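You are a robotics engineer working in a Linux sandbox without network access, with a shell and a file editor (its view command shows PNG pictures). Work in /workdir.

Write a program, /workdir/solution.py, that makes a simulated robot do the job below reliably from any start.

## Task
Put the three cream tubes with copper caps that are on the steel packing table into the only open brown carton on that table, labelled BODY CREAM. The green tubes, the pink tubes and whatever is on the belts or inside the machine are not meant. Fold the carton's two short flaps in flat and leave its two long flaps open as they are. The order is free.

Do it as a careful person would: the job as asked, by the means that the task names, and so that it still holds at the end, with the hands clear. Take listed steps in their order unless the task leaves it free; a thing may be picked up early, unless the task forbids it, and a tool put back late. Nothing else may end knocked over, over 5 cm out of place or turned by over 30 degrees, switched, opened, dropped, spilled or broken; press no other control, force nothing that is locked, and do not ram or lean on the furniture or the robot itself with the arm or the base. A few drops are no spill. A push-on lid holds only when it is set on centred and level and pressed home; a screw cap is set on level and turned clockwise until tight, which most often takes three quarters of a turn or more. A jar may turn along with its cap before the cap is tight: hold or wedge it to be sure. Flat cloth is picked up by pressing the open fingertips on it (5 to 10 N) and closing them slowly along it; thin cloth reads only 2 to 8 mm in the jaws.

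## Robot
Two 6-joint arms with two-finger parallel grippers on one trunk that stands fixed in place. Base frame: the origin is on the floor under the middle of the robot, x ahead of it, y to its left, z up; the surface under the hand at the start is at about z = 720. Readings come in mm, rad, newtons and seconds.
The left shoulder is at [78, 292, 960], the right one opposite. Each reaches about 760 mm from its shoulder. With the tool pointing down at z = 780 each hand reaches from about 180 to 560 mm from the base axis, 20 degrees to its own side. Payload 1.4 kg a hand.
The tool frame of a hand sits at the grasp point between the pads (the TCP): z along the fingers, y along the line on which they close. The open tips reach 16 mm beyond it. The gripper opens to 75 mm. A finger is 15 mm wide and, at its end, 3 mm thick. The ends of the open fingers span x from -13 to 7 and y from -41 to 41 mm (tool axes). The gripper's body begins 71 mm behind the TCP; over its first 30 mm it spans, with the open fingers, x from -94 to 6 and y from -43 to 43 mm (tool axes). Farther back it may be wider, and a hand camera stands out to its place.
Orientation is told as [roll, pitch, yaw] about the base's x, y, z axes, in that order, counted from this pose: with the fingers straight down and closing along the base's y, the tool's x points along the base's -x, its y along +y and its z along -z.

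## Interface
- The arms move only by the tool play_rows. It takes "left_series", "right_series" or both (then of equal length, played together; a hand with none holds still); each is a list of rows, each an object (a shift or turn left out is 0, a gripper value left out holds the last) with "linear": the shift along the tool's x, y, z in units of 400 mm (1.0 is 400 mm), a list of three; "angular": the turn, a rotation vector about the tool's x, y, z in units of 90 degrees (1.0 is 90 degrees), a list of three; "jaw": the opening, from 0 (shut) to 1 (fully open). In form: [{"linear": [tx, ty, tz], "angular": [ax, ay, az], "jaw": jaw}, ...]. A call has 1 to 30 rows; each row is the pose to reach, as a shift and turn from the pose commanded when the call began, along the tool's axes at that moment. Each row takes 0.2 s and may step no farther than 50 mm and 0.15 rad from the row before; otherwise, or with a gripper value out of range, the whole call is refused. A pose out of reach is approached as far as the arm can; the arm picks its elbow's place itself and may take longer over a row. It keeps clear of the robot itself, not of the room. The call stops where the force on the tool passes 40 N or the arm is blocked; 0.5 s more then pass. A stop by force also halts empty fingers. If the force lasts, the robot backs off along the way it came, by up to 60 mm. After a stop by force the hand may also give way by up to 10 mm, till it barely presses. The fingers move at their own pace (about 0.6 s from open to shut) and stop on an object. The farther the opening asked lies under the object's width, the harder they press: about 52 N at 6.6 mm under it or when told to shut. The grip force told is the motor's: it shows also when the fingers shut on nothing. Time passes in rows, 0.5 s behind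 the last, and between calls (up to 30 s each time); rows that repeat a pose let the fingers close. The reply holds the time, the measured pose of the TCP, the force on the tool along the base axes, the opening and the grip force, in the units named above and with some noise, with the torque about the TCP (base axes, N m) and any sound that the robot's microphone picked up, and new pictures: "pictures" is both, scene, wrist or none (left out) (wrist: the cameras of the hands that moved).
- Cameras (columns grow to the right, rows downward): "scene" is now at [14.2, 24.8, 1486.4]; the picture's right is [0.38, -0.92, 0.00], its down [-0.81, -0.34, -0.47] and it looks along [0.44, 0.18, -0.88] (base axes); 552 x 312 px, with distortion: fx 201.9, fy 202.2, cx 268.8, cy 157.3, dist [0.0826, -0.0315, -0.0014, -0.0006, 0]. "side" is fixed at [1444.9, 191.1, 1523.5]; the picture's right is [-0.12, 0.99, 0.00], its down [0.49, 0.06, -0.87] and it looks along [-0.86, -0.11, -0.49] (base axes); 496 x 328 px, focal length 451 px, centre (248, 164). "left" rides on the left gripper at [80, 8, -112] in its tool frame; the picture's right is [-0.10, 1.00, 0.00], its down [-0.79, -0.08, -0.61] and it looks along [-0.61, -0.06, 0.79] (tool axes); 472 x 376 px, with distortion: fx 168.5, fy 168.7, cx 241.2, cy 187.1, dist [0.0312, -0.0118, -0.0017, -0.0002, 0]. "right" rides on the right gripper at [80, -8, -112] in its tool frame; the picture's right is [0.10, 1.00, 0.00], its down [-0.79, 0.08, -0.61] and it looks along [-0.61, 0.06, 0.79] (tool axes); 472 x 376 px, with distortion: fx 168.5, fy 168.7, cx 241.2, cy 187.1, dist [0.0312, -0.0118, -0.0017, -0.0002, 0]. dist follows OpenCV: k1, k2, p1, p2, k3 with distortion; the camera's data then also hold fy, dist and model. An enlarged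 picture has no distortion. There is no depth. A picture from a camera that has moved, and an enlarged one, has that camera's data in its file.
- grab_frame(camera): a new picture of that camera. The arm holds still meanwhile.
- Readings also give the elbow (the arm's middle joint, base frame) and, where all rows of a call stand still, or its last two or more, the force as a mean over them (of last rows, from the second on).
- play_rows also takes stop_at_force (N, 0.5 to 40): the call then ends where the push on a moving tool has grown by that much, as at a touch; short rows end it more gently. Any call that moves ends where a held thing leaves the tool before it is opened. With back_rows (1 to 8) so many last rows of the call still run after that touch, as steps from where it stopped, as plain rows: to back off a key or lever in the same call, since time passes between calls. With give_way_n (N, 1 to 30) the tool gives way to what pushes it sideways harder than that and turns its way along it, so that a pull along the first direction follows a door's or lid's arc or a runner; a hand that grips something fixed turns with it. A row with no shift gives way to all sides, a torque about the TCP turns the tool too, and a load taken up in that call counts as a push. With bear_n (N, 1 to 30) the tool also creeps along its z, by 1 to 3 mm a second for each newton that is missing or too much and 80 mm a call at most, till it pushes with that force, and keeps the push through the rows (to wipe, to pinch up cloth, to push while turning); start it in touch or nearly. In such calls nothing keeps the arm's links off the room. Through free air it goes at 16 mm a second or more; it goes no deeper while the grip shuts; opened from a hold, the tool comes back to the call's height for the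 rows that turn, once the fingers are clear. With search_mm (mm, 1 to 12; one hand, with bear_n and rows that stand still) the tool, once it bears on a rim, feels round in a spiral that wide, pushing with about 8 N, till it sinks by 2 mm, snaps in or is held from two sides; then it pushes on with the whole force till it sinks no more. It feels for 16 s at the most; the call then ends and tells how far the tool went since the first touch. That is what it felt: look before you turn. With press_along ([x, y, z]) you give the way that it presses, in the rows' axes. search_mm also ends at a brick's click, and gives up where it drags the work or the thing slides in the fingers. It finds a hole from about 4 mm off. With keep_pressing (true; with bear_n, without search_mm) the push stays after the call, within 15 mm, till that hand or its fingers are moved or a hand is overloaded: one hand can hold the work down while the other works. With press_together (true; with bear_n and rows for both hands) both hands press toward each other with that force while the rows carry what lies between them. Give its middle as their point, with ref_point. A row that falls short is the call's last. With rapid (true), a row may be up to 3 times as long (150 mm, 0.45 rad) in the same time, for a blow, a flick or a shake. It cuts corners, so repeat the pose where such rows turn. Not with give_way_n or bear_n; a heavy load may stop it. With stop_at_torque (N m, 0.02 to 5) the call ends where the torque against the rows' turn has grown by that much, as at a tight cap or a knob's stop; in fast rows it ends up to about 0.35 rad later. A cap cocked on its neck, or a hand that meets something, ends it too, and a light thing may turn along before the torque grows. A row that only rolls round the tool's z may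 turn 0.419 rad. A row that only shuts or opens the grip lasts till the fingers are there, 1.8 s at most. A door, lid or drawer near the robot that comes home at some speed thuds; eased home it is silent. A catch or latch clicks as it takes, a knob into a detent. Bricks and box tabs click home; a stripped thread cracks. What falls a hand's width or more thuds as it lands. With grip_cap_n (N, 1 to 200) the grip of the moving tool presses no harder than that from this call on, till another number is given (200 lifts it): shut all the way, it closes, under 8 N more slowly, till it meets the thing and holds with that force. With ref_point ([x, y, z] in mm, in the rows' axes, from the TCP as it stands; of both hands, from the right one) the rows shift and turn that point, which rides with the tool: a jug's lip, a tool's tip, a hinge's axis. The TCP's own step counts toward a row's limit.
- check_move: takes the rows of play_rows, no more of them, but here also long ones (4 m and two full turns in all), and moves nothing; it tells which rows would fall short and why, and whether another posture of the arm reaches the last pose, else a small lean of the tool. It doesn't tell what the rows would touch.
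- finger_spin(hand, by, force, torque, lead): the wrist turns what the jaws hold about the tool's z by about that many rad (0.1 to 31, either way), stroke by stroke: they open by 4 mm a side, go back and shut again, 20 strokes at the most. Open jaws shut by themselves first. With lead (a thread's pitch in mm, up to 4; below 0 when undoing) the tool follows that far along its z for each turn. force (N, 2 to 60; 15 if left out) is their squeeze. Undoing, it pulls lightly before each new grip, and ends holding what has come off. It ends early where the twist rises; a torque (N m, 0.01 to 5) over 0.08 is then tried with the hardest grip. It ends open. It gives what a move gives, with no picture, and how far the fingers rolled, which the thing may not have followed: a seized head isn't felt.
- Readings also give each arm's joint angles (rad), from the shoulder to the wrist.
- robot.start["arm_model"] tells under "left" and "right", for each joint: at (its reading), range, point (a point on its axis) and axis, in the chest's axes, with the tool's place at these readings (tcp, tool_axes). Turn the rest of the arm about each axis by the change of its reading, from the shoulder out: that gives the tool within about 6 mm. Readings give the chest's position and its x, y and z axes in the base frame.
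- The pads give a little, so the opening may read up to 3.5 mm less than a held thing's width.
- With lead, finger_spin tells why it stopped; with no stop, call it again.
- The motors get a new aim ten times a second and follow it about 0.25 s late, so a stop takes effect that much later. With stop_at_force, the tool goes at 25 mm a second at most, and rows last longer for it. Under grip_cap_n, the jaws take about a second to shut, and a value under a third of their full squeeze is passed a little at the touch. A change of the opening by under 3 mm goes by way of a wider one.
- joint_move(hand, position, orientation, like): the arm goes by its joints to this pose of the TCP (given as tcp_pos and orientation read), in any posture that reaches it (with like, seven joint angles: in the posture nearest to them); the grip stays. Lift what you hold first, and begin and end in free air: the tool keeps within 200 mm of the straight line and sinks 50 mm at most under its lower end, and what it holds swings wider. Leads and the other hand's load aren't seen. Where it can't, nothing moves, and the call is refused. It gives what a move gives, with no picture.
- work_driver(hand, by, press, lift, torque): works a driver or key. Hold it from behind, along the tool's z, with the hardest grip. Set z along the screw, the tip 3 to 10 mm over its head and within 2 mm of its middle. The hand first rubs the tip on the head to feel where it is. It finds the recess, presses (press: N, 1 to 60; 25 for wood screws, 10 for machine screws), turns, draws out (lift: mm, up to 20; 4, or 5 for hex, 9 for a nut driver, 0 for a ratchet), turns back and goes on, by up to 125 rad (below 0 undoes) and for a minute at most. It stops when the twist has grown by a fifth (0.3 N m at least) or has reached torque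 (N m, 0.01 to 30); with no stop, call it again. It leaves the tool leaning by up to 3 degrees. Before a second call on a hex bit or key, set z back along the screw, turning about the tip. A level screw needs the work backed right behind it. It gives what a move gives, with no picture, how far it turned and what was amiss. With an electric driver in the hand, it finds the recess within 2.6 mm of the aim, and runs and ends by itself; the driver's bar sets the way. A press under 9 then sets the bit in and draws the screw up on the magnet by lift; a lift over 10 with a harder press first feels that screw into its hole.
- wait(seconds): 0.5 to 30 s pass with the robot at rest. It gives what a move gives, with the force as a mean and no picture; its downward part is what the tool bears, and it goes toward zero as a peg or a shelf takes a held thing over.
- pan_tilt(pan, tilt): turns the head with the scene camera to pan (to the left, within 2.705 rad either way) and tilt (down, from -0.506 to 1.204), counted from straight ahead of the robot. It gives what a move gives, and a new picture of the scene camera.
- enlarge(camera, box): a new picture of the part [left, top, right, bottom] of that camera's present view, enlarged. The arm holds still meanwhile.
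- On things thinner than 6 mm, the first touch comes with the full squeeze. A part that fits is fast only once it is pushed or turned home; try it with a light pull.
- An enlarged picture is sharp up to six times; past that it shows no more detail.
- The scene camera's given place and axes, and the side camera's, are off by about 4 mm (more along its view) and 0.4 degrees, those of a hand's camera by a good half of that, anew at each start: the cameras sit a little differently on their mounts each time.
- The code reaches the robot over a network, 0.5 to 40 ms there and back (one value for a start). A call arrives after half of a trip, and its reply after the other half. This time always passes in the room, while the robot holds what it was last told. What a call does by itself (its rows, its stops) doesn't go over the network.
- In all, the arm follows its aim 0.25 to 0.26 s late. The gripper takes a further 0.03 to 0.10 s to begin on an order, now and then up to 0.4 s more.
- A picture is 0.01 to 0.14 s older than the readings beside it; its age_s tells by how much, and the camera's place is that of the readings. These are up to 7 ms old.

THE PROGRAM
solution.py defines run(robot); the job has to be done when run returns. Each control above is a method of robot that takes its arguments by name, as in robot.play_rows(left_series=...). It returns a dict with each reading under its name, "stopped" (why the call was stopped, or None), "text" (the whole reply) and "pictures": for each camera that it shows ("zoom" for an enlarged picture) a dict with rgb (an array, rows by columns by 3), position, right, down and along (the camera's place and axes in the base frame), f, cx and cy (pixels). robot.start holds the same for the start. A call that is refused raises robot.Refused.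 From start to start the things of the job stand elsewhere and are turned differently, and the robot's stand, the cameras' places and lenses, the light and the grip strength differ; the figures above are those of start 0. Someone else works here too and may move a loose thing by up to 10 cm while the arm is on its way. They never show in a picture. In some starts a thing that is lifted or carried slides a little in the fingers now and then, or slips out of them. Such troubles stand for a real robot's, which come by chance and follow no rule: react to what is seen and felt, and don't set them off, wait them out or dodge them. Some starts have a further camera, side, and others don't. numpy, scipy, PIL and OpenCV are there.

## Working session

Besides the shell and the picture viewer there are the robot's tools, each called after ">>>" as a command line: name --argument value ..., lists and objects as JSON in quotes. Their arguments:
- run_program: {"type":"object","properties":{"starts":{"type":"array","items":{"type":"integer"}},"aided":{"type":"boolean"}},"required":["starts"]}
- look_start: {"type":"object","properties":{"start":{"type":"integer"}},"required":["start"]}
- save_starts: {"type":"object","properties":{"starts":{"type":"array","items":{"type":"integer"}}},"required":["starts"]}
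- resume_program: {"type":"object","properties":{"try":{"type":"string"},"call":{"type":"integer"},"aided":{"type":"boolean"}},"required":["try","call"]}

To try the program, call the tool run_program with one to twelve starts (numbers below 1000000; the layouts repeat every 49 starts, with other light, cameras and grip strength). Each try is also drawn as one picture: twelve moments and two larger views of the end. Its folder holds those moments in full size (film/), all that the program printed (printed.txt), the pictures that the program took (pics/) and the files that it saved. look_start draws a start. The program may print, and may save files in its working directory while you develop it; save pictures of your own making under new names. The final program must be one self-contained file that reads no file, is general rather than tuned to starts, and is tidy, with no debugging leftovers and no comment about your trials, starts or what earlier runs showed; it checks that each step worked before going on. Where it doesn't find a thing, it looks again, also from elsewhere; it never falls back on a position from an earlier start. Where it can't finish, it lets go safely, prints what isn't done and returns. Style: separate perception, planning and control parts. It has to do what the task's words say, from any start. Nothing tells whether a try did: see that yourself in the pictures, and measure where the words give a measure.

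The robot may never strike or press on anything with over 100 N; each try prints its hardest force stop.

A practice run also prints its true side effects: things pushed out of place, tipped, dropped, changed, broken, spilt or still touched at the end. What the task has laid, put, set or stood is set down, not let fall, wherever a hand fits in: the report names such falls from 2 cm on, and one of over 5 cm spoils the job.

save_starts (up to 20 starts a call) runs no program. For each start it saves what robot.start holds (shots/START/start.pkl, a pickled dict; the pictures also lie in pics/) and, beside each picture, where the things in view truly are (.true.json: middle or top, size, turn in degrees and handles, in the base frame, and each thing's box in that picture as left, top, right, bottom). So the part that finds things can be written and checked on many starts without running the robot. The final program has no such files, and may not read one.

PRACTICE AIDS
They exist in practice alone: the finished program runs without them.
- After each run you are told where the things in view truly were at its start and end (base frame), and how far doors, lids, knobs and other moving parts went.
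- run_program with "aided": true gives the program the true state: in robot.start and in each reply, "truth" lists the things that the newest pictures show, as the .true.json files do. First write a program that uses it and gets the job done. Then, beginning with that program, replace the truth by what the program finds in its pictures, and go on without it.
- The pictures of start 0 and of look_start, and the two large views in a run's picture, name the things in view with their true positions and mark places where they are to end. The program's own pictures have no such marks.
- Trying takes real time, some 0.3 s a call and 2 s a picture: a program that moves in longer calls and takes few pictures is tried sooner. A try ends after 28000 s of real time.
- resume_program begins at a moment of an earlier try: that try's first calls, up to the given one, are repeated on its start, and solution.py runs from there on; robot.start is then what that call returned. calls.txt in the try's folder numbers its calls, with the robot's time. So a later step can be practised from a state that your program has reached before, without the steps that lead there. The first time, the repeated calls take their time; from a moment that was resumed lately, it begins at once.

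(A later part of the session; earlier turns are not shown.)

```bash
cd /workdir && cat src/40_control.py src/50_job.py
```

```text
# ======================================================================================
# Control: the arms
# ======================================================================================

class Setback(Exception):
    """A step did not go as planned; the job looks at the table again and goes on from what it sees."""


class Arm:
    """Moves one arm along true poses, given the bias of its readings that the hand camera has found."""

    FAST, SLOW, TURN_PER_ROW, MAX_ROWS = 32.0, 12.0, 0.12, 30
    ARM_LENGTH = 400.0
    GRIP_FORCE, TUBE_WIDTHS = 48.0, (30.0, 56.0)

    def __init__(self, robot, side):
        self.robot, self.side, self.reply = robot, side, robot.start
        self.kinematics = Kinematics(robot.start["arm_model"][side], np.array(robot.start["chest position"]))
        self.bias = np.zeros(6)
        self.hold = None  # the pose of the held tube in the tool frame
        self.way_out = []  # the poses that lead from among the things back into free air
        self.command = self.reading()
        outward = 1.0 if side == "left" else -1.0
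        self.parking = Pose([200.0, 520.0 * outward, 1020.0], about("z", 0.9 * outward) @ TOOL_DOWN)

    def reading(self):
        angles = self.reply[self.side + "_orientation"]
        return Pose(self.reply[self.side + "_tcp_pos"], Rotation.from_euler("xyz", angles).as_matrix() @ TOOL_DOWN)

    def where(self):
        return self.reading().moved(self.bias)

    def lag(self):
        """How far the command lies ahead of the soft arm."""
        return self.reading().step_to(self.command)

    def opening(self):
        return self.reply[self.side + "_opening"]

    def planner(self, scene):
        return Planner(self.kinematics, self.bias, scene)

    def grips_tube(self):
        return self.TUBE_WIDTHS[0] < self.opening() < self.TUBE_WIDTHS[1] and self.reply[self.side + "_grip_force"] > 8

    def view(self):
        picture = self.robot.grab_frame(camera=self.side)["pictures"][self.side]
        view = View(picture, self.reading(), self.bias)
        view.hide_hand(self.opening())
        return view

    def _play(self, commands, opening=None, **options):
        for first in range(0, len(commands), self.MAX_ROWS):
            batch, rows = commands[first:first + self.MAX_ROWS], []
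            for command in batch:
                step = self.command.inverse() @ command
                rows.append({"linear": (step.p / 400).tolist(), "angular": (turn_of(step.R) / (np.pi / 2)).tolist()})
                if opening is not None:
                    rows[-1]["jaw"] = opening / Hand.FULL_OPENING
            self.reply = self.robot.play_rows(**{self.side + "_series": rows}, **options)
            fell_short = "out of reach" in self.reply["text"]
            self.command = self.reading() if self.reply["stopped"] or fell_short else batch[-1]
            if self.hold is not None and not self.grips_tube():
                self.hold = None
                raise Setback(f"the tube slipped out of the {self.side} hand")
            if self.reply["stopped"]:
                raise Setback(f"the {self.side} arm stopped: {self.reply['stopped']}")
            if fell_short and np.linalg.norm(self.command.p - commands[-1].p) > 15:
                raise Setback(f"the {self.side} arm could not reach a pose")

    def move(self, poses, speed=FAST, lag=0.0, opening=None):
        """Goes through the poses in straight lines, the command running ahead by lag.

        It slows down where the shoulder has far to turn, as the joints would get out of step there."""
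        commands = [self.command]
        for pose in poses:
            start, goal = commands[-1], pose.moved(lag - self.bias)
            step, swing = start.step_to(goal), np.ptp(self.kinematics.joints(Pose.stack([start, goal]))[:, :2], axis=0)
            rows = max(max(np.linalg.norm(step[:3]), self.ARM_LENGTH * swing.max()) / speed,
                       np.linalg.norm(step[3:]) / LEVER / self.TURN_PER_ROW)
            commands += [start.toward(goal, share) for share in np.linspace(0, 1, int(rows) + 2)[1:]]
        self._play(commands[1:], opening)

    def settle_on(self, pose, tolerance=3.0):
        """Makes up for the friction that has kept the arm short of a pose."""
        if np.linalg.norm(self.where().p - pose.p) > tolerance:
            self.move([pose], self.SLOW, np.clip(self.lag(), -10, 10))

    def lower(self, start, goal, beyond, lag):
        """Goes down from start to a little beyond goal in steps; stops where it trails by more than its free lag."""
        length = np.linalg.norm(goal.p - start.p)
        for left in np.r_[np.arange(length - 20, 52, -20), np.arange(48, -beyond - 1, -8)]:
            self.move([goal.toward(start, left / length)], self.SLOW, lag)
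            if self.lag()[2] < min(lag[2], 0) - 7:
                return

    def travel(self, scene, goal, opening=None):
        width = max(self.opening(), opening or 0.0)
        self.move(self.planner(scene).route(self.where(), goal, width, self.hold), opening=opening)

    def set_jaws(self, opening):
        self._play([self.command], opening, grip_cap_n=self.GRIP_FORCE)

    def let_go(self):
        self.hold = None
        self.set_jaws(min(self.opening() + 11, Hand.FULL_OPENING))

    def withdraw(self):
        """Leaves by the way that it came, from where it has got to."""
        way_out, self.way_out = self.way_out, []
        ahead = [pose for pose in way_out[:-1] if pose.p[2] > self.where().p[2] + 5] + way_out[-1:]
        if ahead:
            self.move(ahead, 1.5 * self.SLOW)

    def park(self, scene):
        """Goes out of the head camera's view; the closing joint move renews the known command."""
        self.withdraw()
        if np.linalg.norm(self.reading().p - self.parking.p) < 25:
            return
        self.travel(scene, self.parking.moved(self.bias))
        angles = Rotation.from_matrix(self.parking.R @ TOOL_DOWN).as_euler("xyz").tolist()
        self.reply = self.robot.joint_move(hand=self.side, position=self.parking.p.tolist(), orientation=angles,
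                                           like=list(self.reply[self.side + "_joint angles"]))
        self.command, self.bias = self.parking, np.zeros(6)
# ======================================================================================
# The job: look, choose a step, do it, check it
# ======================================================================================

@dataclass
class Look:
    """How unsure the hand's pose is when its camera looks, and how many pixels off an edge may therefore lie."""

    spread: np.ndarray
    reach: int


class Job:
    """Looks at the table before every step, so that it can go on from whatever has happened."""

    TUBES, MAX_STEPS, MAX_TRIES = 3, 30, 4
    FLAT, SPREAD = np.radians(91.5), np.radians(-80.0)
    ON_TARGET, FLAT_ENOUGH, STILL_OPEN = np.radians(2.5), np.radians([84.0, 100.0]), np.radians(18.0)
    FIRST_LOOK, NEXT_LOOK = Look(np.array([18.0, 18, 9, 7, 7, 12]), 60), Look(np.full(6, 3.0), 36)
    ENOUGH_OUTLINE = 20
    EASY, HOPELESS = 30.0, 450.0  # the costs of plans that keep clear of everything, and of plans that do not fit

    def __init__(self, robot):
        self.robot, self.head = robot, Head(robot)
        self.arms = [Arm(robot, side) for side in ("left", "right")]
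        self.scene = Scene(None, [], [])
        self.carried = None  # the transfer under way
        self.open_flaps = None  # the flaps' angles as they were found
        self.tries = Counter()
        self.pick_spots = []  # where a tube has been reached for

    def tubes_to_pack(self):
        return self.TUBES - len(self.scene.packed)

    def carrier(self):
        return next((arm for arm in self.arms if arm.hold is not None), None)

    def tubes_on_table(self):
        return self.tubes_to_pack() - bool(self.carrier())

    def worth_trying(self, point):
        tried = sum(np.linalg.norm(spot - point) < 15 for spot in self.pick_spots)
        return tried < self.MAX_TRIES and any(arm.kinematics.covers(point) for arm in self.arms)

    def may_try(self, what, limit=MAX_TRIES):
        self.tries[what] += 1
        return self.tries[what] <= limit

    # ---- looking

    def survey(self):
        """Finds the carton and the loose tubes with the head camera, turning it if any of them is missing.

        A tube that a flap now hides is taken to lie where it was last seen, until the hand's camera tells."""
        for arm in self.arms:
            arm.park(self.scene)
        carton, loose = None, []
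        for area in Head.AREAS:
            view = self.head.table_view(area)
            carton = carton or self.head.locate_carton(view, self.scene.carton)
            loose = distinct(loose + find_tubes(view, carton, self.worth_trying))
            if carton and len(loose) >= self.tubes_on_table():
                break
        if not carton:
            raise Setback("the open carton is not to be seen")
        if self.open_flaps is None:
            self.open_flaps = carton.flaps
        if len(loose) > self.tubes_on_table():
            self.scene.packed = [slot for slot in self.scene.packed if slot.confirmed]
        last_seen = [tube for tube in self.scene.loose if self.worth_trying(tube.p)]
        self.scene.carton, self.scene.loose = carton, distinct(loose + last_seen)[:self.tubes_on_table()]

    def search(self):
        """Looks beside and behind the carton with the hands' cameras for a tube that the head misses.

        A tube that was lost on the way and lies nowhere else counts as packed if the carton looks full enough."""
        scene, middle = self.scene, self.scene.carton.pose.p
        nearer = min(self.arms, key=lambda arm: np.linalg.norm(arm.kinematics.base - middle))
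        for arm, offset in ((self.arms[0], [60, 250, 0]), (self.arms[1], [60, -250, 0]), (nearer, [0, 0, 0])):
            arm.travel(scene, arm.planner(scene).lookout(middle + offset), Hand.FULL_OPENING)
            view = self.aim_at_carton(arm, self.FIRST_LOOK)
            scene.loose = distinct(scene.loose + find_tubes(view, scene.carton, self.worth_trying))
            if len(scene.loose) >= self.tubes_on_table():
                return
            arm.park(scene)
        if self.carried and carton_filling(view, scene.carton) > 0.3 * len(scene.packed) + 0.1:
            scene.packed.append(self.carried.slot)
            self.carried = None

    def adopt(self, arm, view, fit, what):
        """Takes over the hand's bias from a fit. A large one counts only after the head has found the thing unmoved."""
        shift = np.linalg.norm(fit.x[:3])
        if fit.support < 0.55 or fit.count < self.ENOUGH_OUTLINE or shift > 36:
            raise Setback(f"{what} is not where it was")
        if shift > 22 and self.may_try(("doubt", what, self.tubes_to_pack()), 1):
            raise Setback(f"{what} may have been moved")
        arm.bias = view.bias = arm.bias + fit.x[:6]

    def aim_at_tube(self, arm, tube, look):
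        """Corrects the hand's bias by a tube. Returns the tube's pose, and whether the carton left it in sight."""
        view = arm.view()
        found, fit = fit_lying_tube(view, tube, self.scene.carton, look.spread, 1.5, look.reach)
        if fit.count < self.ENOUGH_OUTLINE:
            return tube, False
        self.adopt(arm, view, fit, "the tube")
        return found, True

    def aim_at_carton(self, arm, look, flaps=()):
        """Corrects the hand's bias by the carton, and measures the held tube and the flaps that may have moved."""
        view, carton, loose = arm.view(), self.scene.carton, np.isin(range(4), flaps)
        if arm.hold is not None:
            self.check_hold(arm, view)
            view.hide_held(arm.hold)
        found, fit = fit_carton(view, carton, look.spread, 0.3, np.where(loose, 0.14, 0.03), look.reach, flaps)
        self.adopt(arm, view, fit, "the carton")
        self.scene.carton = Carton(carton.x, carton.y, carton.heading, np.where(loose, found.flaps, carton.flaps))
        return view

    @staticmethod
    def measure_hold(arm, view):
        """Measures how the tube lies in the fingers; False if the picture does not tell."""
        hold, fit = fit_held_tube(view, arm.hold)
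        if fit.support > 0.45:
            arm.hold = hold
        return fit.support > 0.45

    def check_hold(self, arm, view):
        if not self.measure_hold(arm, view):
            raise Setback("the tube has shifted in the fingers")

    # ---- tubes

    def pick(self, arm, plan):
        tube = plan.tube
        self.pick_spots.append(tube.p)
        self.scene.loose.remove(tube)
        far, _, _ = arm.planner(self.scene).approach(tube, plan.grasp)
        arm.travel(self.scene, far, Grasp.OPENING)
        tube, in_sight = self.aim_at_tube(arm, tube, self.FIRST_LOOK)
        if not in_sight:
            self.aim_at_carton(arm, self.FIRST_LOOK)
        far, near, _ = arm.planner(self.scene).approach(tube, plan.grasp)
        arm.way_out = [far]
        arm.move([near], Arm.SLOW)
        tube, _ = self.aim_at_tube(arm, tube, self.NEXT_LOOK)
        far, near, grip = arm.planner(self.scene).approach(tube, plan.grasp)
        arm.way_out, lag = [near, far], arm.lag()
        arm.move([near, grip], Arm.SLOW, lag)
        arm.settle_on(grip)
        arm.set_jaws(0.0)
        if not arm.grips_tube():
            arm.set_jaws(Grasp.OPENING)
            raise Setback("the fingers missed the tube")
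        arm.hold, self.carried = arm.where().inverse() @ tube, plan
        arm.withdraw()
        self.check_hold(arm, arm.view())

    def place(self, arm):
        def poses():
            return arm.planner(self.scene).descent(arm.hold, self.carried.slot, self.carried.steps)[1:]

        arm.travel(self.scene, poses()[0])
        self.aim_at_carton(arm, self.FIRST_LOOK)
        hover, entry, _ = poses()
        arm.way_out = [hover]
        arm.move([hover.toward(entry, 0.3), entry], Arm.SLOW)
        self.aim_at_carton(arm, self.NEXT_LOOK)
        hover, entry, rest = poses()
        arm.way_out = [rest.toward(entry, 0.3), entry, hover]
        arm.lower(entry, rest, self.carried.slot.lift + 8, arm.lag())
        tube = arm.where() @ arm.hold
        gap = self.scene.gap_under(tube)
        if gap > 28 or gap > 12 and self.may_try("deeper", 2):
            raise Setback("the tube did not get down into the carton")
        slot = self.scene.slot_under(tube)
        self.scene.packed.append(slot)
        arm.let_go()
        arm.withdraw()
        view = self.aim_at_carton(arm, self.NEXT_LOOK, Carton.LONG_SIDES)
        if carton_filling(view, self.scene.carton) < 0.1 * len(self.scene.packed):
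            self.scene.packed.pop()
            raise Setback("the tube is not to be seen in the carton")
        slot.confirmed, self.carried = True, None

    def put_back(self, arm):
        high, rest = arm.planner(self.scene).set_down(arm.hold, self.carried.tube)
        arm.travel(self.scene, high)
        arm.way_out = [high]
        arm.lower(high, rest, 16, arm.lag())
        arm.let_go()
        arm.withdraw()
        self.carried = None

    def go_on_carrying(self, arm):
        """Tries once more to bring a tube that is still held into the carton, or lays it down to be gripped anew."""
        if self.measure_hold(arm, arm.view()) and self.may_try(("carry", len(self.pick_spots)), 1):
            planner = arm.planner(self.scene)
            ways = [(planner.descent(arm.hold, slot, self.carried.steps)[0], slot) for slot in self.scene.free_slots()]
            cost, self.carried.slot = min(ways, key=lambda way: way[0])
            if cost < self.HOPELESS / 3:
                self.place(arm)
                return
        self.put_back(arm)

    def pack_next(self):
        """Packs one tube, or first spreads a short flap wider if that makes room for the hand's camera."""
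        (plan, arm), carton = plan_transfer(self.arms, self.scene), self.scene.carton

        def cost_if_spread(side):
            return plan_transfer(self.arms, replace(self.scene, carton=carton.with_flap(side, self.SPREAD)))[0].cost

        sides = [side for side in Carton.SHORT_SIDES
                 if carton.flaps[side] > self.SPREAD + 0.3 and self.tries["spread", side] < 2 and plan.cost > self.EASY]
        cost, side = min(((cost_if_spread(side), side) for side in sides), default=(np.inf, None))
        if cost < 0.7 * plan.cost:
            self.tries["spread", side] += 1
            self.swing(side, self.SPREAD)
        else:
            self.pick(arm, plan)
            self.place(arm)

    # ---- flaps

    def swing(self, side, target):
        """Pushes a flap round its hinge with the shut fingers, in ever smaller steps."""
        plan, arm = plan_swing(self.arms, self.scene, side, target)
        if plan.cost > self.HOPELESS:
            raise Setback("no hand gets at the flap")
        arm.set_jaws(0.0)
        arm.travel(self.scene, arm.planner(self.scene).swing_lead_in(plan)[0])
        self.aim_at_carton(arm, self.FIRST_LOOK, [side])
        if self.left_to_swing(plan) < self.ON_TARGET:
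            return
        plan = arm.planner(self.scene).adapt_swing(plan)
        back, beside = arm.planner(self.scene).swing_lead_in(plan)
        arm.way_out = [back]
        arm.move([back, beside], Arm.SLOW)
        self.aim_at_carton(arm, self.NEXT_LOOK, [side])
        for count in range(12):
            if self.left_to_swing(plan) < self.ON_TARGET or not self.push_flap(arm, plan, touching=count > 0):
                break
            self.aim_at_carton(arm, self.NEXT_LOOK, [side])
        arm.withdraw()

    def left_to_swing(self, plan):
        return plan.way * (plan.angles[-1] - self.scene.carton.flaps[plan.side])

    def push_flap(self, arm, plan, touching):
        """One step of a swing. The last ones start from where the fingers are, by the flap's measured angle.

        Does nothing and returns False if the fingers are already farther on than that angle allows."""
        planner, now, left = arm.planner(self.scene), self.scene.carton.flaps[plan.side], self.left_to_swing(plan)
        goal = now + plan.way * (min(left - 0.33, 1.0) if left > 0.5 else 0.55 * left)
        path, lag = planner.swing_path(plan, now, goal), 0.0
        contact, normal = planner.swing_contact(plan, goal)
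        if touching and left <= 0.5:
            slack = path[0].step_to(arm.where())
            if np.linalg.norm(slack[:3]) > 18 or slack[:3] @ normal < -6:
                return False
            lag = slack + arm.lag()
        arm.way_out = [contact.shifted(30 * normal), contact.shifted(30 * normal + 25 * UP)]
        arm.move(path[1:] if touching else path, Arm.SLOW, lag)
        self.scene.carton = self.scene.carton.with_flap(plan.side, goal)
        return True

    def flaps_amiss(self):
        """The flaps that do not stand as they should in the end, with the angles that they should have."""
        flaps = self.scene.carton.flaps
        return ([(side, self.open_flaps[side]) for side in Carton.LONG_SIDES
                 if abs(flaps[side] - self.open_flaps[side]) > self.STILL_OPEN]
                + [(side, self.FLAT) for side in Carton.SHORT_SIDES
                   if not self.FLAT_ENOUGH[0] < flaps[side] < self.FLAT_ENOUGH[1]])

    # ---- the whole

    def step(self):
        """Does the next thing that the table calls for; False when nothing is left to try."""
        self.survey()
        if self.carrier():
            self.go_on_carrying(self.carrier())
            return True
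        missing = self.tubes_to_pack() - len(self.scene.loose)
        if missing and self.may_try(("search", missing, bool(self.scene.loose)), 1 if self.scene.loose else 3):
            self.search()
            return True
        amiss = [(side, angle) for side, angle in self.flaps_amiss() if self.tries["flap", side] < self.MAX_TRIES]
        nudged = [(side, angle) for side, angle in amiss if side in Carton.LONG_SIDES]
        due = nudged if nudged or self.scene.loose else amiss
        if due:
            side, angle = min(due, key=lambda flap: plan_swing(self.arms, self.scene, *flap)[0].cost)
            self.tries["flap", side] += 1
            self.swing(side, angle)
        elif self.scene.loose:
            self.pack_next()
        else:
            return False
        return True

    def work(self):
        for _ in range(self.MAX_STEPS):
            try:
                if not self.step():
                    break
            except (Setback, self.robot.Refused) as setback:
                print(f"Looking again: {setback}")

    def finish(self):
        """Lays down what is still held and takes the hands clear."""
        for arm in self.arms:
            try:
                if arm.hold is not None:
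                    self.put_back(arm)
                arm.park(self.scene)
            except (Setback, self.robot.Refused) as setback:
                print(f"The {arm.side} hand may not be clear: {setback}")

    def report(self):
        undone, carton = [], self.scene.carton
        if not carton:
            undone.append("the open carton was not found")
        if self.tubes_to_pack():
            undone.append(f"{self.tubes_to_pack()} of the tubes not known to be in the carton")
        for side, _ in self.flaps_amiss() if carton else ():
            fault = "a short flap is not flat" if side in Carton.SHORT_SIDES else "a long flap is not as it was"
            undone.append(f"{fault} ({np.degrees(carton.flaps[side]):.0f} degrees from upright)")
        print("Not done: " + "; ".join(undone) if undone else "Done: three tubes packed, both short flaps folded in.")


def run(robot):
    job = Job(robot)
    job.work()
    job.finish()
    job.report()
```

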